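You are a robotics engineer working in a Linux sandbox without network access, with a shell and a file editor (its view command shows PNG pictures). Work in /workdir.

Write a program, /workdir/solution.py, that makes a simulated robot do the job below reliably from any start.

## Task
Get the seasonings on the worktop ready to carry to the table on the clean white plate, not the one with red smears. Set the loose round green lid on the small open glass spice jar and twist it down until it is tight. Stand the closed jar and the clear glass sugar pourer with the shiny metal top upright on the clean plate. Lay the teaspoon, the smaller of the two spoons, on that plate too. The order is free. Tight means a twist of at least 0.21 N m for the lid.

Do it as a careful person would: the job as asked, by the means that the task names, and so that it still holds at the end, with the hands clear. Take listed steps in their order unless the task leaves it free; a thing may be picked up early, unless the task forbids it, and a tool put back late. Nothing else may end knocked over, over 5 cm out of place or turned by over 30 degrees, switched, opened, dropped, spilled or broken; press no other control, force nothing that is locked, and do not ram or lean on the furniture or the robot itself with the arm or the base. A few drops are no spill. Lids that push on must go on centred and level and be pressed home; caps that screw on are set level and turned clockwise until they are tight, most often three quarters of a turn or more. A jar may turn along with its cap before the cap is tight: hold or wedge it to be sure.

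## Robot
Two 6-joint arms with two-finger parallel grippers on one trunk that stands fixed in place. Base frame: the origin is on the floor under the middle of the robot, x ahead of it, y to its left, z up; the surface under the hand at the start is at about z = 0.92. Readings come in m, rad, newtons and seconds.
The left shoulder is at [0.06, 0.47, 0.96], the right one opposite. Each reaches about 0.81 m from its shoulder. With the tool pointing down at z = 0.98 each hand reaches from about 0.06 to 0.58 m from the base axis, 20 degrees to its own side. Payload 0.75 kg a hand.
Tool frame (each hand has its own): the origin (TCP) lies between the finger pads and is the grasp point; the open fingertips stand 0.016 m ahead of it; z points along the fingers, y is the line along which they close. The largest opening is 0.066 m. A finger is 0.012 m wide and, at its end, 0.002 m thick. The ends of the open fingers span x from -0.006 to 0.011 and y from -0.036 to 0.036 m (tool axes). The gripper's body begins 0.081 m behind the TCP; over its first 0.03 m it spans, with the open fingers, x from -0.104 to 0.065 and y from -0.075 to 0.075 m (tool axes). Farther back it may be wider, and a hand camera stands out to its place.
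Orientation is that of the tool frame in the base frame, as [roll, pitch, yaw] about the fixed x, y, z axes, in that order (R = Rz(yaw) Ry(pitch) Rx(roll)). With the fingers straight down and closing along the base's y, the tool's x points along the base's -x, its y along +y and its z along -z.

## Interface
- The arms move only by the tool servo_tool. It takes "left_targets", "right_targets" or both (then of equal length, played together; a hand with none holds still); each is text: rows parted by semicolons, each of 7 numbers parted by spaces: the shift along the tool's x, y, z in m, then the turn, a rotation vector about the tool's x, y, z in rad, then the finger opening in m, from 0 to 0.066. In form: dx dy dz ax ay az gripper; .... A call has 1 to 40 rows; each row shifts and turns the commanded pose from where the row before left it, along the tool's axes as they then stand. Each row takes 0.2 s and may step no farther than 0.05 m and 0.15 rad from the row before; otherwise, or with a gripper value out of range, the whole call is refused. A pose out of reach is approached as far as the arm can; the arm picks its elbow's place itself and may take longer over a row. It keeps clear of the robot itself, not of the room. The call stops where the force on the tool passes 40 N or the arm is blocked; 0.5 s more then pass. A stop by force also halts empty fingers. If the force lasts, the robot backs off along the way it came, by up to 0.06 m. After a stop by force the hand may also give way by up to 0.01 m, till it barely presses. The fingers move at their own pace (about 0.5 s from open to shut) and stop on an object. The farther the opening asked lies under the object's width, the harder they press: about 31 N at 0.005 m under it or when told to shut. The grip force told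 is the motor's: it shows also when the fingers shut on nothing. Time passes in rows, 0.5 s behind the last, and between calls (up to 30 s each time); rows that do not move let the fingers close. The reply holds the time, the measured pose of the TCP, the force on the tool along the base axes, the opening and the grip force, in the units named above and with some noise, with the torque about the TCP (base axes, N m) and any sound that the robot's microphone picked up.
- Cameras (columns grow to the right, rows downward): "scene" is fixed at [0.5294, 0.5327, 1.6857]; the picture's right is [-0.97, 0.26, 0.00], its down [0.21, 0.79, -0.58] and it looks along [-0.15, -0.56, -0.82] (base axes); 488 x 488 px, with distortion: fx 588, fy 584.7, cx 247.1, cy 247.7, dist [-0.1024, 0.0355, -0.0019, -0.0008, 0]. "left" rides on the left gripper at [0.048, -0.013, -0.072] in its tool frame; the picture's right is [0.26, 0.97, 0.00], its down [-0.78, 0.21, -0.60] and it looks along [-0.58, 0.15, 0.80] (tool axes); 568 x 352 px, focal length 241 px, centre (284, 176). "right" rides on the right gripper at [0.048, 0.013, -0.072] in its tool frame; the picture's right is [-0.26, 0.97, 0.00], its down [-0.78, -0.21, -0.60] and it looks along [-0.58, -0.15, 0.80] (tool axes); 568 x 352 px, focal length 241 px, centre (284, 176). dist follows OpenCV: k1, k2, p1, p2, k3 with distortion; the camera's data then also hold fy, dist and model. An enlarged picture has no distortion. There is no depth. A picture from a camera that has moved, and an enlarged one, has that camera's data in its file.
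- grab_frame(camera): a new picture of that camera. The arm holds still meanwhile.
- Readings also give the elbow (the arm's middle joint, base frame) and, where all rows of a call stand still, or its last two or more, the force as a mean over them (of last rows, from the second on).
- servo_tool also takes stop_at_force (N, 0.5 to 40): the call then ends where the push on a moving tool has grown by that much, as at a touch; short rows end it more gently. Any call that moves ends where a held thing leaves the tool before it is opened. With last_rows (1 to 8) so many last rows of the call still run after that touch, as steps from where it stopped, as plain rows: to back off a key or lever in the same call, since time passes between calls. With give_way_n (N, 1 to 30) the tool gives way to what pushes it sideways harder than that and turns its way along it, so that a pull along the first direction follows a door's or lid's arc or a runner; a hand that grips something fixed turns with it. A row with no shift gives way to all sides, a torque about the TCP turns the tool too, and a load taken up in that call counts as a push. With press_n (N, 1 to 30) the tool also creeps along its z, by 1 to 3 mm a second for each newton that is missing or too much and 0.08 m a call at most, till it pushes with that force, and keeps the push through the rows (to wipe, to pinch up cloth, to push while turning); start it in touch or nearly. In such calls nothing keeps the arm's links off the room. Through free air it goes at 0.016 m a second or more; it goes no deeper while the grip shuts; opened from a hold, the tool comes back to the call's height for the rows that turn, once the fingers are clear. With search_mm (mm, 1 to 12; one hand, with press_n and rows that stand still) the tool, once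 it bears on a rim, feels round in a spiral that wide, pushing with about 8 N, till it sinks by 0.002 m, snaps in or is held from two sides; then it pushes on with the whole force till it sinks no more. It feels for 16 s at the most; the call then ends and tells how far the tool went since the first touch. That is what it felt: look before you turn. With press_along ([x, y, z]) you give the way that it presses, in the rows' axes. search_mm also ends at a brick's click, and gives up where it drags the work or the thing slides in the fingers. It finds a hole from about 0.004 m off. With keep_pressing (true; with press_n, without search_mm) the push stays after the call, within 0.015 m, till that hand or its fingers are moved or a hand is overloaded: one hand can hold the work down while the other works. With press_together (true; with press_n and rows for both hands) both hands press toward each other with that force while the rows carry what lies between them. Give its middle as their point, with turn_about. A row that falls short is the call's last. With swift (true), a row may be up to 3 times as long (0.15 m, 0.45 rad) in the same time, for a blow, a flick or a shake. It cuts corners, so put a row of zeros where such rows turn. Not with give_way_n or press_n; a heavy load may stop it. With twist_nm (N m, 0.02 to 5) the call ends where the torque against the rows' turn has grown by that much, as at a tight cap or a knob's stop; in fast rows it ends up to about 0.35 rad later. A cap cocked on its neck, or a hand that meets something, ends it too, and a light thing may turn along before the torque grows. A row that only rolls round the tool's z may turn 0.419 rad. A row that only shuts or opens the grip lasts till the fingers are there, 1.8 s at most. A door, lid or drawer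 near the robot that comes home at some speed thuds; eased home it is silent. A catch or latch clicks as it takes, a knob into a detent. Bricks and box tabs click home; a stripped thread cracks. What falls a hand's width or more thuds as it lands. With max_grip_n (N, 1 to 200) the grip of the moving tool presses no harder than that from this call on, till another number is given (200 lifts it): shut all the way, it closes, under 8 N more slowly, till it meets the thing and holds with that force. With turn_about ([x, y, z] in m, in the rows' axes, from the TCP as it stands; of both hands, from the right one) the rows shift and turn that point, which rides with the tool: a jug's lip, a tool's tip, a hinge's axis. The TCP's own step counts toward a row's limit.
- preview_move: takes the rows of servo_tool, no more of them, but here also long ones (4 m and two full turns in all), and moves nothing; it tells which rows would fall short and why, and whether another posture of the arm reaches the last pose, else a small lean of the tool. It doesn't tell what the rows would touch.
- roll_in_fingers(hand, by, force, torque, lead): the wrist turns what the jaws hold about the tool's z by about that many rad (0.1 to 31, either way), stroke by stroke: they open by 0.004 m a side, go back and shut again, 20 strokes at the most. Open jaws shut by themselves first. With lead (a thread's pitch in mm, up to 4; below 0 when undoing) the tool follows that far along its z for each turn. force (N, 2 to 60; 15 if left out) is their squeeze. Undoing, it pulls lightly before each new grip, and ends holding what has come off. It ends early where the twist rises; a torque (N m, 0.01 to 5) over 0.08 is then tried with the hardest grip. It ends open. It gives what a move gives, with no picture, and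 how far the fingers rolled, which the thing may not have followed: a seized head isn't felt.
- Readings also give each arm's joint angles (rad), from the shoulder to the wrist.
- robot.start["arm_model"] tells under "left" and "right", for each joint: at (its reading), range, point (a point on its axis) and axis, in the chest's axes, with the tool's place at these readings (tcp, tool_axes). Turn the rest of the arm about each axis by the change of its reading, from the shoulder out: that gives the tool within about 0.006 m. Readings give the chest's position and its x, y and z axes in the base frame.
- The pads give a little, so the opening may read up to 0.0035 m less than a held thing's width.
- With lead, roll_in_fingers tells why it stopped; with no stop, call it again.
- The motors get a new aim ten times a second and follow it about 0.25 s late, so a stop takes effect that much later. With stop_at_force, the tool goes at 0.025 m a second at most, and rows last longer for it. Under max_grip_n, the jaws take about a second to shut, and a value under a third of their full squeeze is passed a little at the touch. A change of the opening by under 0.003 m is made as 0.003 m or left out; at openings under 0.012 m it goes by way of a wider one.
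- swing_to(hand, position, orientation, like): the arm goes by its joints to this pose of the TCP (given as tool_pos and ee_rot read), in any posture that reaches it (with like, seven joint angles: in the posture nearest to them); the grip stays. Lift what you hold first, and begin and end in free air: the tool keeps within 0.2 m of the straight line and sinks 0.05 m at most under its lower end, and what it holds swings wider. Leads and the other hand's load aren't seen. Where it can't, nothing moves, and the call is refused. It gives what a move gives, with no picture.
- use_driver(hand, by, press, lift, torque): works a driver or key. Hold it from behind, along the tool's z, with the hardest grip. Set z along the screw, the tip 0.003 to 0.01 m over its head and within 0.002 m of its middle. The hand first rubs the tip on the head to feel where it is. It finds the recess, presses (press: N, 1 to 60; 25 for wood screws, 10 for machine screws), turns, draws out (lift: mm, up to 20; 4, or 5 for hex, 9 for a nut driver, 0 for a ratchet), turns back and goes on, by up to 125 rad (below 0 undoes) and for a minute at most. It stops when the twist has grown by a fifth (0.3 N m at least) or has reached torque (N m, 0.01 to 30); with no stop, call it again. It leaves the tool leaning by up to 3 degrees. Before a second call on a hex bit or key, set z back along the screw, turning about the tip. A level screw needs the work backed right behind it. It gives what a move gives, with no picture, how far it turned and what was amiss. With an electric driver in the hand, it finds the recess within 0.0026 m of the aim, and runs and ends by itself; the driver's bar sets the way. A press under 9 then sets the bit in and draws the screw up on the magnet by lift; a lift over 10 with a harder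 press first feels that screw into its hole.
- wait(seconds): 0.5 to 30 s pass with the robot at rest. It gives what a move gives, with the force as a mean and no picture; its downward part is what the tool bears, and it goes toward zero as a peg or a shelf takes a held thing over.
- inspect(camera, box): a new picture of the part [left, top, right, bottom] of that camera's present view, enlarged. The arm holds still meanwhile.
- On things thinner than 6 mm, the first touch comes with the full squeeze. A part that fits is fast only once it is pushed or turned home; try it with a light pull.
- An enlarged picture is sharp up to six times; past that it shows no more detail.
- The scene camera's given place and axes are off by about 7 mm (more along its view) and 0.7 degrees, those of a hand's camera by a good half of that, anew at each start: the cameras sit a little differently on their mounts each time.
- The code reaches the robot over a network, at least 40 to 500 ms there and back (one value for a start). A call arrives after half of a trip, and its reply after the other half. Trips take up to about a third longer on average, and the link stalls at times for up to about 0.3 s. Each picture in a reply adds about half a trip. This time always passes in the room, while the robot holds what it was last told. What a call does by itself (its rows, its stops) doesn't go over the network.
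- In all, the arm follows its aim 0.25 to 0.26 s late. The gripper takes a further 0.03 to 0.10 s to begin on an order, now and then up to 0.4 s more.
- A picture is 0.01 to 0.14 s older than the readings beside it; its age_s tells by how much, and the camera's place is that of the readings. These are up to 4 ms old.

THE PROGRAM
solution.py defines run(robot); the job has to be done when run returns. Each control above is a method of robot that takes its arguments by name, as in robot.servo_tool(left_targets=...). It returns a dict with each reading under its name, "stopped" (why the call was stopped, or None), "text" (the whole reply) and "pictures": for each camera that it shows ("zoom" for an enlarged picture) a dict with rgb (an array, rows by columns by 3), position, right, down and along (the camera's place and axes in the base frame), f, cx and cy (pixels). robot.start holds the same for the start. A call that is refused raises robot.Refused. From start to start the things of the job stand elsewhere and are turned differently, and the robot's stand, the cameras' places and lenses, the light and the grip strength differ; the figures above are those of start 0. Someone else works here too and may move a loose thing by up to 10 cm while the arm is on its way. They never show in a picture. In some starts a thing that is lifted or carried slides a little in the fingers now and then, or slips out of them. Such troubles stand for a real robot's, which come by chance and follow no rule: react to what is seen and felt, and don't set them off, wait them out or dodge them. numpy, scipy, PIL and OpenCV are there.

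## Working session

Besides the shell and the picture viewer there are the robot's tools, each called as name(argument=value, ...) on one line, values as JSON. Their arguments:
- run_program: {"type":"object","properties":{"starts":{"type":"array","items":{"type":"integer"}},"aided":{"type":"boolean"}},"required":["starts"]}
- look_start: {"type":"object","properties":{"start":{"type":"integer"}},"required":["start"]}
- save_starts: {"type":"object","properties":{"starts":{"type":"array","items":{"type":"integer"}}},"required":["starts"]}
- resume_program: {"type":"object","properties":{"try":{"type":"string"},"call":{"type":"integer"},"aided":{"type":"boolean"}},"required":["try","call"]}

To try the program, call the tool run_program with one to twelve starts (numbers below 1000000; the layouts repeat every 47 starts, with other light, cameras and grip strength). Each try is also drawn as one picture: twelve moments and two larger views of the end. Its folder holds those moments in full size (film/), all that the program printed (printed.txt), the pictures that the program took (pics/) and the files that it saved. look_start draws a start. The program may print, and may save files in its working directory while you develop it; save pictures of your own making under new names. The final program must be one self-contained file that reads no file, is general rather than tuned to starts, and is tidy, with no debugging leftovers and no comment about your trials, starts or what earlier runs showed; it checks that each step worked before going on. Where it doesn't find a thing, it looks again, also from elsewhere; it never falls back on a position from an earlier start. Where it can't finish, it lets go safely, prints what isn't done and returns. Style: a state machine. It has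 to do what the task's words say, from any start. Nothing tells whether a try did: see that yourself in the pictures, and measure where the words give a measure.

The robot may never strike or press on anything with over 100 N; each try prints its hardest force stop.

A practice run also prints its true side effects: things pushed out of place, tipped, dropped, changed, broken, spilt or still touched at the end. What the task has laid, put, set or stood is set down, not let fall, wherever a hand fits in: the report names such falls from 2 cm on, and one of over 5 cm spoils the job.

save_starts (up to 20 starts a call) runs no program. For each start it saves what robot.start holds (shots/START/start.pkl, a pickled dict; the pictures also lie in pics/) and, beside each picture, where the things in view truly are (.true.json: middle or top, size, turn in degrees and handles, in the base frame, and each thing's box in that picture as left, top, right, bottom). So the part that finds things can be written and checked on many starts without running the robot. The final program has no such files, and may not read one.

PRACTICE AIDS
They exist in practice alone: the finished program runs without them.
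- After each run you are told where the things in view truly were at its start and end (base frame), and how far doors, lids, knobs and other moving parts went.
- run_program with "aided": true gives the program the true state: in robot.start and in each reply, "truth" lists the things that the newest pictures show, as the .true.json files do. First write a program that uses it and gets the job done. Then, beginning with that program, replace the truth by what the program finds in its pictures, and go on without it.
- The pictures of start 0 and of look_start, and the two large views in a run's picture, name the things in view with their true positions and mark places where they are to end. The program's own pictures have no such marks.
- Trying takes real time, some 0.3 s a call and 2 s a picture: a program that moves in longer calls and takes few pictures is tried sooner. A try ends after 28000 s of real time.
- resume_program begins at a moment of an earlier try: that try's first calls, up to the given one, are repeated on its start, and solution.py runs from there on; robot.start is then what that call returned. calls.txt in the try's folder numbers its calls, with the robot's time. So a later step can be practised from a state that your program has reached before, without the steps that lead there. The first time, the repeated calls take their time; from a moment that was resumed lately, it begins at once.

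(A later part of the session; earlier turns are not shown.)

```bash
cd /workdir && cat src/e_plan.py
```

```text
# ---------------------------------------------------------------- the scene

# Round things as stacks of cylinders: radius, top.
BODIES = {"plate": [(0.1, 0.02)], "lid": [(0.0193, 0.018)], "jar": [(0.0215, 0.083), (0.0193, 0.104)],
          "pourer": [(0.034, 0.1), (0.024, 0.117), (0.0135, 0.135)]}
LOW_THINGS = ("plate", "lid", "spoon")
PLATE_PROFILE = ([0.062, 0.1, 0.101], [0.006, 0.02, 0.0])
# Clutter counts as tall, but for the shallow blue dish.
CLUTTER_TOPS = np.array([0.1, 0.036])
LID_SEAT = 0.089


def cylinders(name, frame):
    """A thing with its foot in this pose, as upright cylinders: x, y, radius, top."""
    if name == "spoon":
        along = apply(frame, SPOON[:, :1] * [1, 0, 0])
        return np.c_[along[:, :2], SPOON[:, 1] + 0.002, along[:, 2] + SPOON[:, 2] + 0.002]
    return np.array([[*frame[:2, 3], radius, frame[2, 3] + top] for radius, top in BODIES[name]])


def skin(name, frame):
    """Points all round a thing, from its foot to its top."""
    ring = np.array([heading(a) for a in np.linspace(0, 2 * np.pi, 4 if name == "spoon" else 16, endpoint=False)])
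    return np.concatenate([[x, y, z] + radius * ring for x, y, radius, top in cylinders(name, frame)
                           for z in (frame[2, 3], top)])


class Scene:
    """Where the things of the job are, and what else stands on the worktop."""

    def __init__(self):
        self.places, self.capped = {}, False
        self.edge = 0.25
        self.crowding = np.zeros(SEARCH.shape + (2,), np.float32)

    def chart(self, views):
        """Takes whatever isn't bare wood, nor a thing of the job, for clutter."""
        views = [view.without([skin(name, self.frame(name)) for name in self.places]) for view in views]
        seen = sum(v.from_above(v.clear, SEARCH) for v in views)
        wood = sum(v.from_above(v.clear * v.colours["wood"], SEARCH) for v in views)
        rows = wood.sum(1) / (seen.sum(1) + 1)
        front = max(range(8, 50), key=lambda i: rows[i:i + 6].min() - rows[i - 3:i].min())
        self.edge = SEARCH.place([front, 0])[0]
        taken = (wood < 0.7 * seen) & (seen > 1.5)
        taken[:front + 3] = False
        for x, y, radius, _ in self.solids():
            taken &= np.linalg.norm(SEARCH.points()[..., :2] - [x, y], axis=2) > radius + 0.015
        taken = ndimage.binary_opening(taken, np.ones((3, 3)))
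        blue = sum(v.from_above(v.clear * v.colours["blue"], SEARCH, 0.022) for v in views) > 0.4 * seen + 0.5
        blue = ndimage.binary_closing(ndimage.binary_opening(blue, np.ones((2, 2))), np.ones((13, 13)))
        shallow = ndimage.distance_transform_edt(~blue) < 4.5
        tall = ndimage.binary_opening(taken & ~shallow, np.ones((3, 3)))
        for k, cells in enumerate((tall, taken)):
            self.crowding[..., k] = np.maximum(0.2 - SEARCH.step * (ndimage.distance_transform_edt(~cells) - 1), 0)

    def looks(self, name):
        return "closed jar" if name == "jar" and self.capped else name

    def off_plate_centre(self, place):
        return np.linalg.norm(place[..., :2] - self.places["plate"][:2], axis=-1)

    def on_plate(self, name):
        """Whether the spoon lies within the plate's rim, or a round thing stands on its flat middle."""
        if name not in self.places or "plate" not in self.places:
            return False
        parts = cylinders(name, self.frame(name))
        limit = 0.102 if name == "spoon" else PLATE_PROFILE[0][0] + 0.55 * parts[0, 2]
        return (self.off_plate_centre(parts) + parts[:, 2]).max() < limit

    def shift(self, name, place):
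        """Notes a thing's new place; the plate takes along what is on it."""
        if name == "plate":
            for other in list(filter(self.on_plate, self.places)):
                self.places[other] = self.places[other] + place - self.places["plate"]
        self.places[name] = place

    def floor(self, name, place):
        """How high over the worktop a thing's foot rests at a place."""
        if name == "plate" or "plate" not in self.places:
            return 0.0
        if name == "spoon":
            feet = self.off_plate_centre(place + np.outer([-0.065, 0.047], heading(place[2])))
        else:
            feet = abs(self.off_plate_centre(place) + np.array([-1, 1]) * BODIES[name][0][0])
        return np.interp(feet, *PLATE_PROFILE).mean()

    def frame(self, name, place=None):
        place = self.places[name] if place is None else place
        return pose([place[0], place[1], TABLE + self.floor(name, place)], rot_z(place[2]))

    def solids(self, skip=()):
        return np.concatenate([cylinders(name, self.frame(name)) for name in self.places if name not in skip]
                              + [[[0, 0, 0, 0]]])

    def gap(self, points, solids):
        """The least distance from points to these cylinders or to the clutter."""
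        points = points.reshape(-1, 3)
        points = points[points[:, 2] < TABLE + 0.2]
        if not len(points):
            return 0.1
        side = np.c_[np.hypot(points[:, :1] - solids[:, 0], points[:, 1:2] - solids[:, 1]) - solids[:, 2],
                     0.2 - sample(self.crowding, SEARCH.cells(points)[:, ::-1])]
        over = points[:, 2:] - np.r_[solids[:, 3], TABLE + CLUTTER_TOPS]
        return np.hypot(np.maximum(side, 0), np.maximum(over, 0)).min()


# ---------------------------------------------------------------- planning

def box_points(spans):
    axes = [np.linspace(low, high, int((high - low) / 0.022) + 2) for low, high in spans]
    return np.array(list(itertools.product(*axes)))


HAND_POINTS = np.concatenate([box_points(box) for box in HAND_BOXES])


def finger_points(opening):
    return np.array([[x, side * (opening / 2 + y), 0.016 - back] for back in np.linspace(0, 0.08, 8) for side in (-1, 1)
                     for x in (-0.001 - 0.16 * back, 0.01 + 0.33 * back) for y in (0, 0.002 + 0.42 * back)])


def hold(point, pad, pitch, tilt=0.0, turn=0.0):
    """The tool's pose, in a thing's own axes, that brings a point between the pads to a point of the thing."""
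    axes = rot([tilt, 0, 0]) @ tool_axes(turn, pitch)
    return pose(np.array(point) - axes @ pad, axes)


# The ways to hold each thing, with a cost for the less safe ones.
HOLDS = {
    "spoon": [(hold([-0.003, 0, 0.0105 + 0.03 * tilt ** 2], [0.0045, 0, 0.009], pitch, tilt, turn), pitch + 60 * tilt ** 2)
              for pitch in (0, 0.25, 0.5, 0.7) for tilt in (0, -0.15, 0.15, -0.3, 0.3) for turn in (0, np.pi)],
    "lid": [(hold([0, 0, 0.011], [0.0045, 0, 0.007], pitch), pitch) for pitch in (0, 0.25, 0.5, 0.65)],
    "jar": [(hold([0, 0, height], [0.0045, 0, 0.004], pitch), abs(pitch - 0.75))
            for height, pitch in ((0.07, 0.25), (0.064, 0.5), (0.06, 0.75), (0.06, 0.9), (0.06, 1.05))],
    "pourer": [(hold([0, 0, 0.1245 + min(0.012 / np.cos(pitch), 0.0075 / np.sin(pitch))], [0.0045, 0, 0.004], pitch),
                abs(pitch - 0.8)) for pitch in (0.5, 0.65, 0.8, 0.95, 1.1)],
}
CAP_HOLD = hold([0, 0, 0.005], [0, 0, 0.016], 0.0)
STEADY_HOLD = hold([0, 0, 0.068], [0.0045, 0, 0.006], 1.5)
OPENINGS = {"spoon": 0.026, "lid": 0.054, "jar": OPEN, "pourer": 0.056}
LIFT = 0.016
TOO_COSTLY = 25.0
RELAY_REACH = {"spoon": 0.56, "jar": 0.66, "pourer": 0.66}


def risk(gap):
    return np.exp((0.01 - gap) / 0.005) if gap > 0.002 else np.inf


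def strain(arm, tool):
    """A cost for poses near the end of an arm's reach or with its forearm rolled far."""
    q = arm.solve(tool, 0.02)
    return np.inf if q is None else 0.25 * q[3] ** 2 + 0.02 * q[5] ** 2 + np.exp((0.74 - q[2]) / 0.1)


def above(arm, tool):
    """A pose over this one, and nearer to the shoulder if need be, with all of the hand higher than the things."""
    lowest = apply(tool, np.r_[HAND_POINTS, finger_points(OPEN)])[:, 2].min()
    for back in np.arange(0, 0.25, 0.02):
        high = shifted(tool, max(TABLE + 0.17 - lowest, 0) * UP - back * heading(arm.azimuth(tool[:3, 3])))
        if arm.solve(high, 0.04) is not None:
            return high
    return None


def stand_off(tool):
    """The pose from which the hand has its last look at a thing, and to which it first withdraws."""
    return shifted(tool, 0.015 * UP - 0.045 * tool[:3, 2])


def between(a, b, count):
    step = difference(b, a)
    return [pose(a[:3, 3] + s * step[:3], rot(s * step[3:]) @ a[:3, :3]) for s in np.linspace(0, 1, count)]


class Move:
    """A plan to carry a thing: the arm, its hold, the two places, and the tool's poses on the way."""

    def __init__(self, cost, name=None, arm=None, grasp=None, start=None, goal=None, way=None):
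        self.cost, self.name, self.arm, self.grasp = cost, name, arm, grasp
        self.start, self.goal, self.way = start, goal, way


class Planner:
    """Picks grasps and ways that keep a hand, and what it carries, clear of all else."""

    def __init__(self, scene, name):
        self.scene, self.name = scene, name
        self.others, self.tall = scene.solids([name]), scene.solids((name,) + LOW_THINGS)
        self.low = scene.solids([name, "jar", "pourer"])
        self.loose = scene.solids([name, "plate"])
        self.fingers = finger_points(OPENINGS[name])

    def hand_gap(self, tools, on_plate=False):
        body = np.array([apply(tool, HAND_POINTS) for tool in tools])
        fingers = np.array([apply(tool, self.fingers) for tool in tools])
        return min(self.scene.gap(body, self.others), body[..., 2].min() - TABLE + 0.005,
                   self.scene.gap(fingers, self.loose if on_plate else self.others))

    def reach_cost(self, arm, place, grasp, bound=np.inf):
        """The cost of bringing the open hand down to a thing at a place, or up from it."""
        frame = self.scene.frame(self.name, place)
        tool = frame @ grasp
        cost = max(strain(arm, tool), strain(arm, shifted(tool, LIFT * UP)))
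        if cost < bound:
            near = stand_off(tool)
            high = above(arm, near)
            if high is None or arm.solve(near) is None:
                return np.inf
            tools = between(tool, near, 4)[:-1] + between(near, high, 5)
            cost += risk(self.hand_gap(tools, frame[2, 3] > TABLE))
        return cost

    def turned(self, arm, place, grasp):
        """A place with each turn that is worth trying: round things can be taken from any side."""
        if self.name == "spoon":
            return [place]
        wide = 2.0 if grasp[2, 2] < -0.99 else 1.0
        return [np.r_[place[:2], arm.azimuth(place) + turn] for turn in wide * np.linspace(-1, 1, 9)]

    def best_reaches(self, arm, goals, grasp, count):
        """The cheapest few of (cost, place) for reaching the goals with a grasp."""
        best = []
        for place, extra in sorted(goals, key=lambda goal: goal[1]):
            bound = best[-1][0] if len(best) == count else TOO_COSTLY
            if extra > bound:
                break
            options = [(extra + self.reach_cost(arm, p, grasp, bound - extra), p) for p in self.turned(arm, place, grasp)]
            best = sorted(best + [min(options, key=lambda o: o[0])], key=lambda o: o[0])[:count]
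        return [option for option in best if option[0] < TOO_COSTLY]

    def carry(self, arm, start, goal, grasp, bend):
        """A low way, bent sideways by `bend`, for carrying the thing: its cost and the tool's poses."""
        line = goal[:2] - start[:2]
        length = np.linalg.norm(line) + 1e-6
        lean = np.arctan2(-grasp[1, 0], -grasp[0, 0])
        turns = [wrap(p[2] + lean - arm.azimuth(p)) for p in (start, goal)]
        shares = np.linspace(0, 1, int(max(length / 0.015, abs(turns[1] - turns[0]) / 0.2)) + 2)
        route = (start[:2] + np.outer(shares, line)
                 + np.outer(bend * np.sin(np.pi * shares), [-line[1], line[0]]) / length)
        frames = [pose([*xy, TABLE], rot_z(arm.azimuth(xy) + turn - lean))
                  for xy, turn in zip(route, np.interp(shares, [0, 1], turns))]
        skins = np.array([skin(self.name, frame) for frame in frames])
        over = np.hypot(skins[..., :1] - self.low[:, 0], skins[..., 1:2] - self.low[:, 1]).min(1) < self.low[:, 2] + 0.012
        ground = np.where(over, self.low[:, 3] - TABLE, 0).max(1)
        heights = LIFT + (ground - 0.6 * np.linalg.norm(route[:, None] - route, axis=2)).max(1)
        heights = np.maximum(heights, 0.03 * (self.name in LOW_THINGS))
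        way = [shifted(frame, height * UP) @ grasp for frame, height in zip(frames, heights)]
        cost = max(strain(arm, tool) for tool in way) + length + 4 * abs(bend)
        cost += 30 * max(self.scene.edge + 0.03 - route[:, 0].min(), 0)
        if cost < np.inf:
            cost += risk(min(self.hand_gap(way), self.scene.gap(skins + heights[:, None, None] * UP, self.tall)))
        return cost, way

    def deliver(self, arm, start, grasp, ends, cost=0.0, bound=TOO_COSTLY):
        """The best move of a thing that is held at `start` to one of the ends (cost, place)."""
        best = Move(bound)
        for put_cost, goal in ends:
            for bend in (0, 0.03, -0.03, 0.06, -0.06, 0.1, -0.1, 0.15, -0.15):
                if cost + put_cost + 4 * abs(bend) < best.cost:
                    carry_cost, way = self.carry(arm, start, goal, grasp, bend)
                    if cost + put_cost + carry_cost < best.cost:
                        best = Move(cost + put_cost + carry_cost, self.name, arm, grasp, start, goal, way)
        return best

    def picks(self, arms, holds):
        """All that can take the thing where it is, as (cost, arm, number of the hold, place), the cheapest first."""
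        picks = [(extra + self.reach_cost(arm, place, grasp), arm, k, place)
                 for arm in arms for k, (grasp, extra) in enumerate(holds)
                 for place in self.turned(arm, self.scene.places[self.name], grasp)]
        return sorted((pick for pick in picks if pick[0] < TOO_COSTLY), key=lambda pick: pick[0])

    def move(self, arms, goals, bound=TOO_COSTLY):
        """The best move of the thing to one of the goals (place, cost); its arm is None if there is none."""
        best, ends, holds = Move(bound), {}, HOLDS[self.name]
        least = min([extra for _, extra in goals], default=np.inf)
        for cost, arm, k, place in self.picks(arms, holds)[:30]:
            if cost + least < best.cost:
                if (arm, k) not in ends:
                    ends[arm, k] = self.best_reaches(arm, goals, holds[k][0], 3)
                move = self.deliver(arm, place, holds[k][0], ends[arm, k], cost, best.cost)
                best = move if move.arm else best
        return best


def plate_goals(scene, name):
    """Places on the plate for a thing, with costs, that leave room for those still to come."""
    centre = scene.places["plate"] * [1, 1, 0]
    if name == "spoon":
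        # Its bowl points to the jar's side, as the jar is the slimmer neighbour.
        return [(centre + 0.047 * heading(np.pi + side) + (side + turn) * UP, abs(side - 0.2) + 0.6 * (turn < 0))
                for side in np.linspace(-0.8, 1.0, 10) for turn in (np.pi / 2, -np.pi / 2)]
    spots = {}
    for thing in ("jar", "pourer"):
        radius = BODIES[thing][0][0]
        places = np.array([centre + (reach - radius) * heading(a) for reach in (0.05, 0.055, 0.06, 0.065)
                           for a in np.linspace(0, 2 * np.pi, 24, endpoint=False)])
        solids = scene.solids(["plate", "jar", "pourer"] if name == "jar" else ["plate", "pourer"])
        gaps = (np.linalg.norm(places[:, None, :2] - solids[:, :2], axis=2) - solids[:, 2]).min(1) - radius
        slope = np.maximum(scene.off_plate_centre(places) + radius + 0.007 - PLATE_PROFILE[0][0], 0) / radius
        spots[thing] = places, np.array([risk(gap + 0.002) for gap in gaps]) + 6 * slope ** 2
    places, costs = spots[name]
    if name == "jar":
        others, other_costs = spots["pourer"]
        gaps = np.linalg.norm(places[:, None] - others, axis=2) - BODIES["jar"][0][0] - BODIES["pourer"][0][0]
        other_costs = other_costs + 25 * np.linalg.norm(others[:, :2] - scene.places["pourer"][:2], axis=1)
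        costs = costs + (np.vectorize(risk, otypes=[float])(gaps) + other_costs - other_costs.min()).min(1)
    return [(place, cost) for place, cost in zip(places, costs) if cost < costs.min() + 2]


def free_spots(scene, name):
    """Places on the bare worktop for a thing, with a cost for near neighbours and for the worktop's edge."""
    spots, solids = [], scene.solids([name])
    turns = np.arange(12) * np.pi / 6 if name == "spoon" else [0.0]
    for x, y, turn in itertools.product(scene.edge + np.arange(0.05, 0.28, 0.025), np.arange(-0.35, 0.16, 0.025), turns):
        parts = cylinders(name, pose([x, y, TABLE], rot_z(turn)))
        gap = scene.gap(np.insert(parts[:, :2], 2, TABLE, 1), solids) - parts[:, 2].max()
        if gap > 0.015 and parts[:, 0].min() > scene.edge + 0.005:
            spots.append((np.array([x, y, turn]), 0.02 / gap + 0.04 / (x - scene.edge)))
    return spots


def steady_cost(scene, left, place):
    """The cost of the left hand's level hold on the jar at a place, and the tool's pose for it."""
    tool = scene.frame("jar", np.r_[place[:2], left.azimuth(place)]) @ STEADY_HOLD
    if strain(left, tool) == np.inf:
        return np.inf, tool
    near = stand_off(tool)
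    tools = between(tool, near, 3) + between(near, shifted(near, 0.15 * UP), 6)
    points = np.array([apply(t, np.r_[HAND_POINTS, finger_points(OPEN)]) for t in tools])
    return strain(left, tool) + risk(scene.gap(points, scene.solids(["jar"]))), tool


def work_cost(scene, left, right, place):
    """How well a place suits the jar while the left hand steadies it and the right one screws the lid on."""
    top = pose([place[0], place[1], TABLE + LID_SEAT], rot_z(right.azimuth(place))) @ CAP_HOLD
    cost = strain(right, shifted(top, 0.03 * UP))
    if cost < np.inf:
        solids = scene.solids(["jar"])
        sweep = np.array([apply(top @ pose(axes=rot_z(a)), finger_points(OPEN)) for a in np.linspace(0, np.pi, 7)])
        cost += risk(scene.gap(sweep, solids) - 0.005) + steady_cost(scene, left, place)[0]
        if "lid" in scene.places:
            to_lid = (scene.places["lid"] - place) * [1, 1, 0]
            cost += risk(np.linalg.norm(to_lid) - 0.07) + risk(0.03 + to_lid @ heading(left.azimuth(place)))
        cost += strain(left, scene.frame("jar", np.r_[place[:2], left.azimuth(place)]) @ HOLDS["jar"][3][0])
    return cost + 0.04 / max(place[0] - scene.edge, 0.001)


def work_spots(scene, left, right):
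    return [(place, cost + work_cost(scene, left, right, place)) for place, cost in free_spots(scene, "jar")]


def relay_spots(scene, left, name):
    """Free places from which the left hand can take a thing more easily than from where it is."""
    def effort(place):
        askew = abs(np.sin(place[2] - left.azimuth(place))) if name == "spoon" else 0.0
        return np.exp((left.reach(place) - RELAY_REACH[name]) / 0.05) * (1 + askew) + askew

    limit = min(effort(scene.places[name]) - 1, 8)
    return [(place, cost + effort(place)) for place, cost in free_spots(scene, name) if effort(place) < limit]


def spots_apart(scene, left, right, name, neighbour, least):
    """Free places for a thing at least so far from its neighbour, with a cost if they hinder the closing of the jar."""
    later, spots = copy.deepcopy(scene), []
    del later.places[name], later.places[neighbour]
    bench = min(work_spots(later, left, right), key=lambda spot: spot[1])[0]
    for place, cost in free_spots(scene, name):
        distance = np.linalg.norm((place - scene.places[neighbour])[:2])
        if distance > least:
            later.places[name] = place
            hindrance = min(work_cost(later, left, right, place), 2) if name == "jar" else work_cost(later, left, right, bench)
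            spots.append((place, cost + 0.2 / distance + (0 if scene.capped else min(hindrance, 10))))
    return spots


def lid_spots(scene, right):
    """Free places to the right of the jar where the right hand can take the lid from straight above."""
    return [(place, cost + 5 * abs(right.reach(place) - 0.42)) for place, cost in free_spots(scene, "lid")
            if right.reach(place) < 0.52 and place[1] < min(scene.places["jar"][1] - 0.1, -0.2)]
```

```bash
cd /workdir && cat src/a_kin.py src/d_find.py
```

```text
"""Puts the teaspoon, the sugar pourer and the closed spice jar on the clean plate.

The arms calibrate themselves on the grain of the worktop, find the things by their shapes
and colours in the hand cameras, and work through the job as a state machine (class Job).
Lengths are in m, angles in rad; poses are 4 x 4 matrices in the base frame.
"""
import collections
import contextlib
import copy
import itertools

import cv2
import numpy as np
from scipy import ndimage
from scipy.spatial.transform import Rotation

TABLE = 0.92
OPEN = 0.066
SHOULDER = {"left": np.array([0.06, 0.47, 0.96]), "right": np.array([0.06, -0.47, 0.96])}
UPPER_ARM, FOREARM, HAND, ELBOW_SET = 0.30594, 0.3, 0.1997, 0.1974
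JOINT_LOW = np.array([-2.5, -1.7, 0.33, -2.0, -1.7, -2.93])
JOINT_HIGH = np.array([2.5, 1.25, 2.9, 2.0, 2.12, 2.93])
UP = np.array([0.0, 0.0, 1.0])


# ---------------------------------------------------------------- geometry

def rot_y(a):
    c, s = np.cos(a), np.sin(a)
    return np.array([[c, 0, s], [0, 1, 0], [-s, 0, c]])


def rot_z(a):
    c, s = np.cos(a), np.sin(a)
    return np.array([[c, -s, 0], [s, c, 0], [0, 0, 1]])


def rot(vector):
    return cv2.Rodrigues(np.asarray(vector, float))[0]


def rotvec(matrix):
    return Rotation.from_matrix(matrix).as_rotvec()


def pose(position=(0, 0, 0), axes=np.eye(3)):
    out = np.eye(4)
    out[:3, :3], out[:3, 3] = axes, position
    return out


def apply(frame, points):
    return np.asarray(points) @ frame[:3, :3].T + frame[:3, 3]


def shifted(frame, shift):
    return pose(frame[:3, 3] + shift, frame[:3, :3])


def difference(a, b):
    """Shift and turn that lead from pose b to pose a, in base axes."""
    return np.r_[a[:3, 3] - b[:3, 3], rotvec(a[:3, :3] @ b[:3, :3].T)]


def wrap(angle):
    return (angle + np.pi) % (2 * np.pi) - np.pi


def heading(angle):
    return np.array([np.cos(angle), np.sin(angle), 0.0])


def tool_axes(azimuth, pitch, roll=0.0):
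    """Fingers straight down at pitch 0, level toward the azimuth at pitch pi / 2."""
    return rot_z(azimuth) @ rot_y(np.pi - pitch) @ rot_z(roll)


def forward(side, q):
    waist = rot_z(q[0])
    fore = waist @ rot_y(q[1] + q[2])
    axes = fore @ rot_z(q[3]) @ rot_y(q[4]) @ rot_z(q[5])
    upper = waist @ rot_y(q[1] + ELBOW_SET)
    return pose(SHOULDER[side] + UPPER_ARM * upper[:, 2] + FOREARM * fore[:, 2] + HAND * axes[:, 2], axes)


def inverse(side, frame):
    """Joint angles for a tool pose, with the forearm rolled least; None if it is too far."""
    wrist = frame[:3, 3] - HAND * frame[:3, 2] - SHOULDER[side]
    cosine = (wrist @ wrist - UPPER_ARM ** 2 - FOREARM ** 2) / (2 * UPPER_ARM * FOREARM)
    if abs(cosine) > 1:
        return None
    bend = np.arccos(cosine)
    waist = np.arctan2(wrist[1], wrist[0])
    upper = (np.arctan2(np.hypot(*wrist[:2]), wrist[2])
             - np.arctan2(FOREARM * np.sin(bend), UPPER_ARM + FOREARM * cosine))
    m = (rot_z(waist) @ rot_y(upper + bend)).T @ frame[:3, :3]
    s = 1 if m[0, 2] >= 0 else -1
    return np.array([waist, upper - ELBOW_SET, bend + ELBOW_SET, np.arctan2(s * m[1, 2], s * m[0, 2]),
                     s * np.arccos(np.clip(m[2, 2], -1, 1)), np.arctan2(s * m[2, 1], -s * m[2, 0])])


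def jacobian(function, x):
    base = function(x)
    return np.array([difference(function(x + 1e-5 * e), base) / 1e-5 for e in np.eye(len(x))]).T


# ---------------------------------------------------------------- finding the things

# The things as parts: colour, share in the score, and shape (of round parts: radius, lowest and highest point).
PARTS = {
    "plate": [("white", 1.0, (0.1, 0.02, 0.02))],
    "lid": [("green", 1.0, (0.0193, 0.0, 0.018))],
    "jar": [("jar", 0.45, (0.0205, 0.002, 0.068)), ("olive", 0.15, (0.0195, 0.054, 0.068)),
            ("busy", 0.4, (0.0175, 0.08, 0.1))],
    "closed jar": [("jar", 0.15, (0.0205, 0.002, 0.067)), ("olive", 0.35, (0.0195, 0.053, 0.067)),
                   ("green", 0.5, (0.0193, 0.086, 0.104))],
    "pourer": [("grey", 0.6, (0.031, 0.0025, 0.0285)), ("busy", 0.4, (0.033, 0.001, 0.0275))],
    "spoon": [("grey", 0.57, "handle"), ("grey", 0.43, "bowl")],
}
# The teaspoon from the end of its handle to the tip of its bowl: place along it, half width, height.
SPOON = np.array([[-0.065, 0.0045, 0.002], [-0.053, 0.0045, 0.0025], [-0.04, 0.004, 0.004], [-0.027, 0.0037, 0.006],
                  [-0.014, 0.0032, 0.009], [-0.001, 0.0026, 0.0115], [0.012, 0.002, 0.013], [0.028, 0.008, 0.01],
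                  [0.037, 0.013, 0.009], [0.047, 0.0145, 0.009], [0.057, 0.013, 0.009], [0.066, 0.008, 0.009]])
SPOON_PARTS = {"handle": slice(0, 7), "bowl": slice(7, 12)}
# A colour that each thing shows, whichever way it is seen, at a height over its middle.
CUES = {"plate": ("white", 0.01), "lid": ("green", 0.009), "jar": ("olive", 0.062), "pourer": ("grey", 0.018),
        "closed jar": ("green", 0.096), "spoon": ("grey", 0.009)}
SURE = {"plate": 0.4, "lid": 0.4, "jar": 0.28, "pourer": 0.34, "spoon": 0.25}
SEARCH = Sheet(0.004, y=(-0.5, 0.5))


def round_outline(radius, low, high, places, eye, gap):
    """Points just inside and just outside the outline of upright cylinders, as an eye sees them."""
    offset = eye[:2] - places[:, :2]
    limit = np.arccos(np.minimum(radius / np.linalg.norm(offset, axis=1, keepdims=True), 1))
    count, levels = (15, 0) if high == low else (7, 2 if high - low < radius else 4)
    arc = np.linspace(-0.9, 0.9, count)
    front, back = arc * limit, np.pi + arc * (np.pi - limit)
    angles = np.c_[front if eye[2] > low else back, back if eye[2] > high else front, np.tile([-1, 1], levels) * limit]
    angles += np.arctan2(offset[:, 1:], offset[:, :1])
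    heights = np.r_[[low] * count, [high] * count, np.repeat(np.linspace(low, high, levels + 2)[1:-1], 2)]
    lift = np.r_[[-0.6] * count, [0.6] * count, [0] * 2 * levels] * (high > low)
    return [np.stack([places[:, :1] + (radius + g) * np.cos(angles), places[:, 1:2] + (radius + g) * np.sin(angles),
                      np.broadcast_to(heights + g * lift, angles.shape)], -1) for g in (-gap, gap)]


def spoon_outline(part, places, gap):
    """Points just inside and just outside the outline of the spoon's handle or bowl."""
    rows, tip = SPOON[SPOON_PARTS[part]], (-0.069 if part == "handle" else 0.07)
    c, s, sides = np.cos(places[:, 2:]), np.sin(places[:, 2:]), []
    for g in (-gap, gap):
        half = np.maximum(rows[:, 1] + g, 0)
        along, across = np.r_[rows[:, 0], rows[:, 0], [tip + np.sign(tip) * g] * 2], np.r_[half, -half, 0.001, -0.001]
        heights = np.interp(along, SPOON[:, 0], SPOON[:, 2])
        sides.append(np.stack([places[:, :1] + c * along - s * across, places[:, 1:2] + s * along + c * across,
                               np.broadcast_to(heights, (len(places), len(heights)))], -1))
    return sides


def match(name, places, views, gap, floor=0.0):
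    """How well a thing's outline fits the pictures at each place (x, y, turn), and how much of it they show."""
    base, weights = (TABLE + floor) * UP, np.array([part[1] for part in PARTS[name]])
    total, seen = np.zeros((2, len(weights), len(places)))
    for k, (colour, _, shape) in enumerate(PARTS[name]):
        outline = spoon_outline(shape, places, gap) if name == "spoon" else None
        for view in views:
            inner, outer = (view.project(points + base)
                            for points in outline or round_outline(*shape, places, view.eye - base, gap))
            distance = np.linalg.norm(view.eye - base - places * [1, 1, 0], axis=1)
            shown = sample(view.clear, inner) * sample(view.clear, outer)
            shown *= np.minimum(0.001 * view.lens[0, 0] / distance[:, None], 1.7) ** 2
            step = sample(view.showing(colour, floor), inner) - sample(view.showing(colour, floor), outer)
            total[k] += (shown * step).mean(1)
            seen[k] += shown.mean(1)
    return weights @ (total / (seen + 0.1)), weights @ seen


def refine(name, place, views, floor=0.0):
    turns = (-1, 0, 1) if name == "spoon" else (0,)
    moves = np.array(list(itertools.product((-1, 0, 1), (-1, 0, 1), turns))) * [1, 1, 20]
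    for step, gap in ((0.003, 0.005), (0.0015, 0.003), (0.0007, 0.002), (0.0003, 0.0015)):
        for _ in range(5):
            best = moves[match(name, place + step * moves, views, gap, floor)[0].argmax()]
            place = place + step * best
            if not best.any():
                break
    return place


def find(name, views, near, within, floor=0.0):
    """Up to three places (x, y, turn) where a thing might be, no farther than `within` from a point."""
    colour, height = CUES[name]
    seen = sum(v.from_above(v.clear, SEARCH, floor + height) for v in views)
    cue = sum(v.from_above(v.showing(colour, floor) * v.clear, SEARCH, floor + height) for v in views) / (seen + 0.2)
    if name == "plate":
        cue = cv2.blur(cue * np.minimum(seen, 1), (31, 31)) / (cv2.blur(np.minimum(seen, 1), (31, 31)) + 0.1)
    cells = cue > 0.4
    if name == "spoon":
        spots = blur(cue, 2) - blur(cue, 5)
        cells = (spots > 0.1) & (spots == ndimage.maximum_filter(spots, 3))
    places = SEARCH.place(np.argwhere(cells)) * [1, 1, 0]
    if name == "spoon":
        # The cue marks the bowl; try the handle all round it.
        turns = np.arange(0, 2 * np.pi, 0.07)
        places = (places[:, None] + np.c_[-0.047 * np.cos(turns), -0.047 * np.sin(turns), turns]).reshape(-1, 3)
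    places = places[np.linalg.norm(places[:, :2] - near[:2], axis=1) < within]
    found = []
    scores = match(name, places, views, 0.006, floor)[0] if len(places) else np.zeros(0)
    while len(found) < 3 and len(places):
        found.append(places[scores.argmax()])
        others = np.linalg.norm(places[:, :2] - found[-1][:2], axis=1) > 0.025
        places, scores = places[others], scores[others]
    return found


def fit_lid(place, views, floors):
    """The score, place and height of the lid's lower edge that suit the pictures best, for a lid near a place."""
    places = place + 0.001 * np.array(list(itertools.product(range(-6, 7), range(-6, 7), [0])))
    unlikely = (np.linalg.norm(places - place, axis=1) / 0.015) ** 2
    scores = np.array([match("lid", places, views, 0.002, floor)[0] - unlikely for floor in floors])
    i, j = np.unravel_index(scores.argmax(), scores.shape)
    return scores[i, j], places[j], floors[i]
```

```bash
cd /workdir && cat src/c_cal.py; cat tools/lib.py tools/ed.py tools/build.py tools/resume.py
```

```text
# ---------------------------------------------------------------- pictures

def blur(image, sigma):
    return cv2.GaussianBlur(image, (0, 0), sigma)


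def sample(image, uv):
    """Bilinear values of an image at an array of pixel places; 0 outside."""
    flat = np.asarray(uv, np.float32).reshape(-1, 2)
    padded = np.zeros((-(-len(flat) // 1024) * 1024, 2), np.float32)
    padded[:len(flat)] = flat
    values = cv2.remap(image, padded.reshape(-1, 1024, 2), None, cv2.INTER_LINEAR)
    return values.reshape((-1,) + image.shape[2:])[:len(flat)].reshape(uv.shape[:-1] + image.shape[2:])


class Sheet:
    """A grid over the worktop: rows run along x, columns along y."""

    def __init__(self, step, x=(0.18, 0.82), y=(-0.56, 0.56)):
        self.step, self.origin = step, np.array([x[0], y[0]])
        self.shape = (round((x[1] - x[0]) / step), round((y[1] - y[0]) / step))

    def place(self, cells, height=0.0):
        xy = self.origin + self.step * np.asarray(cells, float)
        return np.concatenate([xy, np.full(xy.shape[:-1] + (1,), TABLE + height)], -1)

    def points(self, height=0.0):
        return self.place(np.moveaxis(np.indices(self.shape), 0, -1), height)

    def cells(self, points):
        return (np.asarray(points)[..., :2] - self.origin) / self.step


def ramp(x, zero, one):
    return np.clip((x - zero) / (one - zero), 0, 1)


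class View:
    """A picture, the place from which it was truly taken, and what its colours suggest."""

    def __init__(self, owner, picture, hidden=(), enlarged=False):
        self.owner, self.joints, self.rgb, self.enlarged = owner, owner.joints, np.asarray(picture["rgb"]), enlarged
        self.lens = np.array([[picture["f"], 0, picture["cx"]],
                              [0, picture.get("fy", picture["f"]), picture["cy"]], [0, 0, 1]])
        if picture.get("dist") is not None:
            self.rgb = cv2.undistort(self.rgb, self.lens, np.array(picture["dist"]))
        u, _, vt = np.linalg.svd(np.array([picture["right"], picture["down"], picture["along"]]).T)
        self.mount = np.linalg.inv(owner.tool_at(self.joints, 0 * owner.errors)) @ pose(picture["position"], u @ vt)
        self.slack = np.zeros(6)
        self.update()
        self.clear = np.ones(self.rgb.shape[:2], np.float32)
        self.clear = self.without(hidden).clear
        self.read_colours()

    def in_tool(self, errors):
        return pose(self.mount[:3, 3] + errors[6:9], rot(errors[9:12]) @ self.mount[:3, :3])

    def model(self, errors):
        return self.owner.tool_at(self.joints, errors) @ self.in_tool(errors)

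    def update(self):
        frame = self.model(self.owner.errors)
        self.eye, self.axes = frame[:3, 3] + self.slack[:3], rot(self.slack[3:]) @ frame[:3, :3]

    def box_round(self, points):
        """The part of the picture in which this view's camera now sees some points."""
        view = copy.copy(self)
        view.joints = self.owner.joints
        view.update()
        pixels, size = view.project(points), np.array(self.clear.shape[::-1])
        low = np.clip(pixels.min(0), 0, size - 80)
        return [int(v) for v in (*low, *np.clip(pixels.max(0), low + 80, size))]

    def without(self, bodies):
        """This view, less the parts of the picture that bodies with these corners cover."""
        view = copy.copy(self)
        view.clear = self.clear.copy()
        for corners in bodies:
            ahead = corners[(corners - self.eye) @ self.axes[:, 2] > 0.006]
            if len(ahead):
                hull = cv2.convexHull(self.project(ahead).astype(np.int32))
                cv2.fillConvexPoly(view.clear, hull, 0)
                cv2.polylines(view.clear, [hull], True, 0, 7)
        return view

    def project(self, points):
        q = (np.asarray(points) - self.eye) @ (self.axes @ self.lens.T)
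        return np.where(q[..., 2:] > 0.005, q[..., :2] / np.maximum(q[..., 2:], 0.005), -1000.0)

    def from_above(self, image, sheet, height=0.0):
        """The image as it falls on a level plane, on the sheet's grid."""
        plane = np.array([[0, sheet.step, sheet.origin[0]], [sheet.step, 0, sheet.origin[1]],
                          [0, 0, TABLE + height]])
        plane[:, 2] -= self.eye
        ahead = (np.arange(sheet.shape[0])[:, None] * (self.axes[:, 2] @ plane[:, 1])
                 + np.arange(sheet.shape[1]) * (self.axes[:, 2] @ plane[:, 0]) > -self.axes[:, 2] @ plane[:, 2])
        return ahead * cv2.warpPerspective(image, self.lens @ self.axes.T @ plane, sheet.shape[::-1],
                                           flags=cv2.INTER_LINEAR | cv2.WARP_INVERSE_MAP)

    def on_worktop(self):
        """The pixels that look at the middle of the worktop."""
        rows, columns = np.indices(self.clear.shape)
        rays = np.dstack([columns, rows, np.ones_like(rows)]) @ (self.axes @ np.linalg.inv(self.lens)).T
        hits = self.eye[:2] + rays[..., :2] * (TABLE - self.eye[2]) / np.minimum(rays[..., 2:], -0.001)
        return (abs(hits - [0.5, 0]) < [0.22, 0.5]).all(2)

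    def showing(self, colour, floor):
        """The rating for a colour; on the white plate, steel and sugar show by their texture instead."""
        return self.colours["busy" if colour == "grey" and floor > 0.004 else colour]

    def read_colours(self):
        """Rates each pixel from 0 to 1 for the colours of the job, with the wood as the colour standard."""
        red, light, blue = np.moveaxis(np.log(blur(self.rgb.astype(np.float32), 0.8) + 4), 2, 0)
        warm, green = red - blue, light - 0.67 * red - 0.33 * blue
        wood = (warm > 0.22) & (warm < 0.8) & (abs(green + 0.03) < 0.1) & (light > 4.3) & (self.clear > 0)
        wood &= self.on_worktop()
        if wood.mean() > 0.08:
            self.owner.wood = [float(np.median(x[wood])) for x in (warm, green, light)]
        warm, green, light = warm / self.owner.wood[0], green - self.owner.wood[1], light - self.owner.wood[2]
        plain = ramp(abs(green - 0.01), 0.15, 0.07)
        pale = plain * ramp(warm, 0.85, 0.25) * ramp(warm, -0.7, -0.4)
        white = pale * ramp(cv2.morphologyEx(light, cv2.MORPH_OPEN, np.ones((7, 7))), 0.1, 0.35)
        olive = ramp(green, 0.07, 0.19) * ramp(green, 0.48, 0.38) * ramp(warm, 0.2, 0.5) * ramp(warm, 2.0, 1.5)
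        edges = ramp(cv2.morphologyEx(light, cv2.MORPH_GRADIENT, np.ones((3, 3))), 0.1, 0.3)
        self.colours = {
            "busy": cv2.morphologyEx(edges, cv2.MORPH_CLOSE, cv2.getStructuringElement(cv2.MORPH_ELLIPSE, (7, 7))),
            "wood": plain * ramp(warm, 0.5, 0.75) * ramp(warm, 1.9, 1.5) * ramp(light, -0.9, -0.6),
            "white": white, "pale": pale, "grey": pale - white, "olive": olive,
            "jar": np.minimum(olive + pale * ramp(light, -0.15, 0.1), 1),
            "blue": ramp(warm, -0.3, -0.7),
            "green": ramp(green, 0.12, 0.5) * ramp(warm, -0.9, -0.6) * ramp(warm, 0.9, 0.6)}


# ---------------------------------------------------------------- self-calibration

GRAIN = Sheet(0.001)
SLACK_SPREAD = np.array([0.0002] * 3 + [0.0006] * 3)
# From coarse to fine: the grain's scales (mm), how far to search across and along it (mm), the matches' noise.
GRAIN_STAGES = [((2, 8), (36, 64), 0.003), ((2, 8), (10, 30), 0.001), ((1, 4), (4, 12), 0.0005), ((1, 4), (3, 8), 0.0003)]
FINGER_OUTLINE = np.array([[0.0164, -0.004], [0.0098, 0.016], [-0.0008, 0.016], [-0.004, -0.004]])


def grain(view, fine, coarse):
    """The wood's grain between two scales (mm) as seen from above, and where it shows."""
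    shown = view.from_above(view.colours["wood"] * view.clear, GRAIN) > 0.5
    near = np.zeros(GRAIN.shape, np.uint8)
    drop = view.eye[2] - TABLE
    cv2.circle(near, GRAIN.cells(view.eye).astype(int)[::-1].tolist(), int(min(2.5 * drop, 0.002 * view.lens[0, 0]) / GRAIN.step), 1, -1)
    mask = cv2.erode(near & shown, np.ones((7, 7), np.uint8)).astype(np.float32)
    grey = np.log(view.from_above(view.rgb[..., 1:].sum(2).astype(np.float32), GRAIN) + 10) * mask
    band = blur(grey, fine) / (blur(mask, fine) + 1e-4) - blur(grey, coarse) / (blur(mask, coarse) + 1e-4)
    band *= mask
    size = (6 * coarse + 1,) * 2
    return band / np.sqrt(cv2.blur(band * band, size) / (cv2.blur(mask, size) + 1e-4) + 1e-5), mask


def match_grain(first, second, reach, half=24):
    """Cells of one grain picture, their places in another, and how well those are fixed along y."""
    (a, mask_a), (b, mask_b) = first, second
    shared = cv2.blur(mask_a * mask_b, (2 * half, 2 * half))
    ri, rj = half + reach[0], half + reach[1]
    found = []
    for i, j in np.argwhere(shared[ri:-ri:28, rj:-rj:28] > 0.6) * 28 + (ri, rj):
        r = cv2.matchTemplate(b[i - ri:i + ri, j - rj:j + rj], a[i - half:i + half, j - half:j + half],
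                              cv2.TM_CCOEFF_NORMED)
        m, n = np.unravel_index(r.argmax(), r.shape)
        if r[m, n] < 0.55 or m in (0, len(r) - 1):
            continue
        bend_x = 2 * r[m, n] - r[m - 1, n] - r[m + 1, n] + 1e-9
        bend_y, dn = 0.0, 0.0
        if 2 <= n < r.shape[1] - 2:
            bend_y = (2 * r[m, n] - r[m, n - 2] - r[m, n + 2]) / 4 + 1e-9
            dn = (r[m, n + 2] - r[m, n - 2]) / (8 * bend_y)
        dm = (r[m + 1, n] - r[m - 1, n]) / (2 * bend_x)
        found.append((i, j, i + m + dm - reach[0], j + n + dn - reach[1], min(bend_y / bend_x, 1) ** 0.5))
    return np.array(found).reshape(-1, 5)


def hit_table(view, rays):
    """Where rays of a camera meet the worktop, and how that changes with the camera's pose."""
    d = rays @ view.axes.T
    d *= (TABLE - view.eye[2]) / d[:, 2:]
    by_shift = np.eye(3)[:2] - (d[:, :2] / d[:, 2:])[:, :, None] * UP
    return (view.eye + d)[:, :2], np.concatenate([by_shift, np.cross(d[:, None], by_shift)], 2)


def finger_pixels(view, mount, corners, opening):
    """Pixels of points (tool x, z) on the inner faces of the two fingers."""
    points = np.array([[[x, s * opening / 2, z] for x, z in corners] for s in (-1, 1)])
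    q = (points - mount[..., None, None, :3, 3]) @ (mount[..., None, :3, :3] @ view.lens.T)
    return q[..., :2] / q[..., 2:]


def find_fingertips(views):
    """Pixels of the open fingertips, which stand still in a hand's pictures while all else moves."""
    view = views[0]
    light = np.mean([np.minimum(v.rgb.max(2), 130) for v in views], 0).astype(np.float32)
    light = blur(light, 0.8)
    best = view.mount
    for step, gap in ((0.0016, 3.0), (0.0005, 1.5), (0.00015, 1.2)):
        mounts = np.array([shifted(best, step * np.array(s)) for s in itertools.product(range(-7, 8), repeat=3)])
        corners = finger_pixels(view, mounts, FINGER_OUTLINE, OPEN)
        edges = np.diff(corners, axis=2)
        normals = edges[..., ::-1] * np.array([[[1, -1]], [[-1, 1]]]) / np.linalg.norm(edges, axis=-1, keepdims=True)
        along = corners[:, :, :-1] + edges * np.linspace(0.1, 0.9, 9).reshape(-1, 1, 1, 1, 1)
        contrast = sample(light, along + gap * normals) - sample(light, along - gap * normals)
        best = mounts[contrast.sum((0, 2, 3)).argmax()]
    return finger_pixels(view, best, FINGER_OUTLINE[1:3], OPEN).mean(1)


def adjust(views, pairs, tips, noise):
    """One robust least-squares step on the arms' joint and camera errors; gives the share of good matches."""
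    owners = list(dict.fromkeys(view.owner for view in views))
    size = len(ERROR_SPREAD)
    own = {owner: slice(size * k, size * (k + 1)) for k, owner in enumerate(owners)}
    start = size * len(owners)
    state = np.concatenate([owner.errors for owner in owners] + [view.slack for view in views])
    weight = np.concatenate([owner.spread for owner in owners] + [SLACK_SPREAD] * len(views)) ** -2
    normal, gradient = np.diag(weight), -weight * state
    chains = np.zeros((len(views), 6, len(state)))
    for i, view in enumerate(views):
        chains[i, :, own[view.owner]] = jacobian(view.model, view.owner.errors)
        chains[i, :, start + 6 * i:start + 6 * i + 6] = np.eye(6)
    good = []
    for (i, j), (rays_i, rays_j, firm) in pairs.items():
        (a, by_i), (b, by_j) = hit_table(views[i], rays_i), hit_table(views[j], rays_j)
        w = np.c_[np.ones(len(firm)), firm] / noise
        good += list(abs(a - b)[:, 0] < 3 * noise)
        w /= np.sqrt(1 + ((a - b) * w) ** 2)
        rows = (by_i * w[..., None]).reshape(-1, 6) @ chains[i] - (by_j * w[..., None]).reshape(-1, 6) @ chains[j]
        normal += rows.T @ rows
        gradient -= rows.T @ ((a - b) * w).ravel()
    for arm in tips:
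        view = next(v for v in views if v.owner is arm)
        miss = np.array([(finger_pixels(view, view.in_tool(arm.errors + e), FINGER_OUTLINE[1:3], OPEN).mean(1)
                          - tips[arm]).ravel() for e in np.r_[np.zeros((1, size)), 1e-5 * np.eye(size)]]) / 0.7
        rows = (miss[1:] - miss[0]).T / 1e-5
        normal[own[arm], own[arm]] += rows.T @ rows
        gradient[own[arm]] -= rows.T @ miss[0]
    state += np.linalg.solve(normal, gradient)
    for owner in owners:
        owner.errors = state[own[owner]]
    for view, slack in zip(views, state[start:].reshape(-1, 6)):
        view.slack = slack
        view.update()
    return np.mean(good) if good else 0.0


def align(views, tips, stages):
    """Finds the errors of joints and camera mounts that make the wood's grain agree in the views."""
    share = 0.0
    for scales, reach, noise in stages:
        layers = [grain(view, *scales) for view in views]
        pairs = {}
        for i, j in itertools.combinations(range(len(views)), 2):
            found = match_grain(layers[i], layers[j], reach)
            if len(found) > 3:
                pairs[i, j] = ((GRAIN.place(found[:, :2]) - views[i].eye) @ views[i].axes,
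                               (GRAIN.place(found[:, 2:4]) - views[j].eye) @ views[j].axes, found[:, 4])
        for _ in range(8):
            share = adjust(views, pairs, tips, noise)
    return share


def calibrate(views, arms):
    """Calibrates each arm by itself, then all cameras together; tells whether the outcome is believable."""
    tips = {}
    for arm in arms:
        own = [view for view in views if view.owner is arm and not view.enlarged]
        tips[arm] = find_fingertips(own)
        align(own, {arm: tips[arm]}, GRAIN_STAGES[:3])
    for view in views:
        view.update()
    share = align(views, tips, GRAIN_STAGES)
    return share > 0.8 and all(max(abs(arm.errors / arm.spread)) < 4.5 for arm in arms)


import sys,glob,pickle,time,os
sys.path.insert(0,'/workdir/tools')
for f in sorted(glob.glob('/workdir/src/*.py')): exec(compile(open(f).read(),f,'exec'))
from mont import mont
from types import SimpleNamespace as NS
np.set_printoptions(suppress=True,linewidth=220,precision=2)
def bgr(i): return np.ascontiguousarray(i[...,::-1])
def load_log(d):
    """-> start, list of (name, kwargs, reply) with pictures decoded"""
    L=pickle.load(open(d+'/log.pkl','rb'))
    for n,k,r in L:
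        for p in (r.get('pictures') or {}).values() if isinstance(r,dict) else ():
            if 'png' in p: p['rgb']=cv2.imdecode(p.pop('png'),1)
    return L[0][2],L[1:]
def load_views(d):
    st,L=load_log(d); rb=NS(start=st); arms={h:Arm(rb,h) for h in SHOULDER}; V=[]
    for i,(n,k,r) in enumerate(L):
        if n in('grab_frame','inspect'):
            if k['camera'] in arms:
                a=arms[k['camera']]; v=View(a,list(r['pictures'].values())[0],a.finger_hulls()); v.truth=r.get('truth'); v.call=i; V.append(v)
        elif isinstance(r,dict) and 'left_tool_pos' in r:
            for a in arms.values(): a.note(r)
    return arms,V,L
def old_views(d):
    L=pickle.load(open(d+'/log.pkl','rb')); rb=NS(start=L[0][1]); arms={h:Arm(rb,h) for h in SHOULDER}; V=[]
    for t,r,e in L:
        if t=='pic': a=arms[e[0]]; a.note(e[2]); V.append(View(a,r['pictures'][e[0]],a.finger_hulls()))
    return arms,V,None
def cal_views(d,n=18):
    """calibrated views of a run (cached)"""
    old='006_' in d; arms,V,L=(old_views if old else load_views)(d); S=V if old else V[:n]
    if not os.path.exists(d+'/cal.pkl'):
        tips={a:find_fingertips([v for v in S if v.owner is a]) for a in arms.values()}
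        sh=calibrate(S,tips); pickle.dump(({h:a.errors for h,a in arms.items()},[v.slack for v in S],sh[0] if isinstance(sh,tuple) else sh),open(d+'/cal.pkl','wb'))
    E,K,sh=pickle.load(open(d+'/cal.pkl','rb'))
    for h in arms: arms[h].errors=E[h]
    for v,k in zip(S,K): v.slack=k
    for v in V: v.update()
    return arms,V,L
NAMES={'lid':'lid','jar':'spice jar','pourer':'sugar pourer','spoon':'teaspoon','plate':'side plate'}
def start_truth(d):
    s=int(d.rstrip('/').split('start')[-1])%47; T={}
    import json
    for c in ['scene','left','right']:
        for t in json.load(open(f'/workdir/shots/{s}/pics/000_{c}.true.json'))['things']: T.setdefault(t['name'],t)
    return {k:np.array([*T[n]['centre'][:2],np.radians(T[n]['yaw'])]) for k,n in NAMES.items() if n in T}
def lid_offset(V,lid):
    P=[]; lid=np.r_[lid[:2],0.929]
    for v in V:
        uv=v.project(lid)
        if not(30<uv[0]<540 and 25<uv[1]<320): continue
        f=v.rgb.astype(float); g=((f[...,1]>1.25*f[...,0])&(f[...,1]>1.25*f[...,2])).astype(np.uint8); k,lab,st,cen=cv2.connectedComponentsWithStats(g)
        i=lab[int(uv[1]),int(uv[0])]
        if i==0: continue
        ray=v.axes@np.linalg.inv(v.lens)@np.r_[cen[i],1]; P.append(v.eye+ray*(lid[2]-v.eye[2])/ray[2]-lid)
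    return np.r_[np.median(P,0)[:2],0]
def run_views(d,lo=0,hi=9999):
    """call number -> View as the program had it, with .truth (name->dict) as known then"""
    L=pickle.load(open(d+'/log.pkl','rb')); n=0; out={}; truth={}; ci=0
    for name,k,r in L:
        if name=='mark': continue
        for t in r.get('truth') or []: truth[t['name']]=t
        if name=='start': continue
        n+=1
        if 'view' in r and lo<=n<=hi:
            p=list(r['pictures'].values())[0]; p['rgb']=cv2.imdecode(p['png'],1); o=SceneCamera(); o.wood=list(r['view']['wood']); o.side=k['camera']
            v=View(o,p); v.eye,v.axes=r['view']['eye'],r['view']['axes']; v.clear=np.unpackbits(r['view']['clear'])[:v.clear.size].reshape(v.clear.shape).astype(np.float32)
            o.wood=list(r['view']['wood']); v.read_colours(); v.truth={a:truth[b] for a,b in NAMES.items() if b in truth}; v.side=k['camera']; v.call=n; out[n]=v
    return out
def marks(d,name=None):
    L=pickle.load(open(d+'/log.pkl','rb')); n=0; out=[]
    for a,k,r in L[1:]:
        if a!='mark': n+=1
        elif name in(None,k['name']): out.append(dict(k,call=n))
    return out
def frame_offset(d):
    """calibrated minus true xy, from the survey's lid and plate"""
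    F={m['thing']:m for m in marks(d,'found')}
    return np.r_[np.mean([(F[k]['found'][0][1] if 'found' in F[k] else F[k]['place'])[:2]-F[k]['truth'][NAMES[k]]['centre'][:2] for k in('lid','jar','plate')],0),0]
def shade(v): return (bgr(v.rgb)*(0.6+0.4*v.clear[...,None])).astype(np.uint8)
def survey_views(d):
    """uncalibrated survey views of a run, rebuilt with the present code"""
    L=pickle.load(open(d+'/log.pkl','rb')); rb=NS(start=L[0][2]); arms={h:Arm(rb,h) for h in SHOULDER}; own=dict(arms,scene=SceneCamera()); V=[]
    for n,k,r in L[1:]:
        if n=='mark':
            if k['name'] in('found','surveyed'): break
        elif n in('grab_frame','inspect'):
            p=dict(list(r['pictures'].values())[0]); p['rgb']=cv2.imdecode(p['png'],1); o=own[k['camera']]
            v=View(o,p,[h for a in arms.values() for h in a.finger_hulls()+([] if a is o else a.body_hulls())],n=='inspect'); v.zoom=n=='inspect'; V.append(v)
        elif 'left_tool_pos' in r:
            for a in arms.values(): a.note(r)
    return arms,V
def tips_of(arms,V): return {a:find_fingertips([v for v in V if v.owner is a and not v.zoom]) for a in arms.values()}
def frame_errors(d,V):
    T=start_truth(d); o={}
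    for side in('left','right'):
        W=[v for v in V if v.owner.side==side and not v.zoom]; f=find('spoon',W,T['spoon'],.07); o[side]=((f[0][1]-T['spoon'])[:2]*1e3).round(1) if f else None
    return o

def recal(d):
    arms,V=survey_views(d)
    if any(v.zoom for v in V): V=[v for v in V if v.zoom or v.owner.side!='scene']
    f=d+'/cal2.pkl'; own={v.owner.side:v.owner for v in V}
    if not os.path.exists(f):
        ok=calibrate(V,list(arms.values())); pickle.dump(({h:o.errors for h,o in own.items()},[v.slack for v in V],ok),open(f,'wb'))
    E,K,ok=pickle.load(open(f,'rb'))
    for h in own: own[h].errors=E[h]
    for v,k in zip(V,K): v.slack=k; v.update()
    return arms,V,ok
def sub(f,a,b,n=1):
    s=open(f).read(); assert s.count(a)>=1,(f,a); assert n!=1 or s.count(a)==1,(f,a,s.count(a)); open(f,'w').write(s.replace(a,b))
def between(f,a,b,new):
    s=open(f).read(); i=s.index(a); j=s.index(b,i); open(f,'w').write(s[:i]+new+s[j:])
A,B,C,D,P,F=['/workdir/src/'+n+'.py' for n in('a_kin','b_arm','c_cal','d_find','e_plan','f_job')]
import sys,glob
s=''.join(open(f).read() for f in sorted(glob.glob('/workdir/src/*.py')))
if len(sys.argv)>1:
    s+=open('/workdir/exp/rec.py').read()+''.join(open(f'/workdir/exp/{a}.py').read() for a in sys.argv[1:])+'\nrun = recorded(run)\n'
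else: s=s.rstrip()+'\n'
compile(s,'solution.py','exec'); open('/workdir/solution.py','w').write(s); print(len(s.split('\n')),'lines')
"""python3 tools/resume.py RUN STATE_CALL exp... : dev build that restores the job's state of that call (as SNAP / job)"""
import sys,subprocess,base64
exec(open('/workdir/tools/lib.py').read())
d,call=sys.argv[1],int(sys.argv[2])
M=[m for m in marks(d,'state') if m['call']<=call][-1]
print('state',M['state'],'at call',M['call'])
open('/workdir/exp/snap.py','w').write('SNAP = %r\nSTATE = %r\ndef run(robot):\n    restore(robot, SNAP).work(STATE)\n'%(base64.b64encode(M['snap']).decode(),M['state']))
subprocess.run(['python3','/workdir/tools/build.py','dev','snap']+sys.argv[3:])
```

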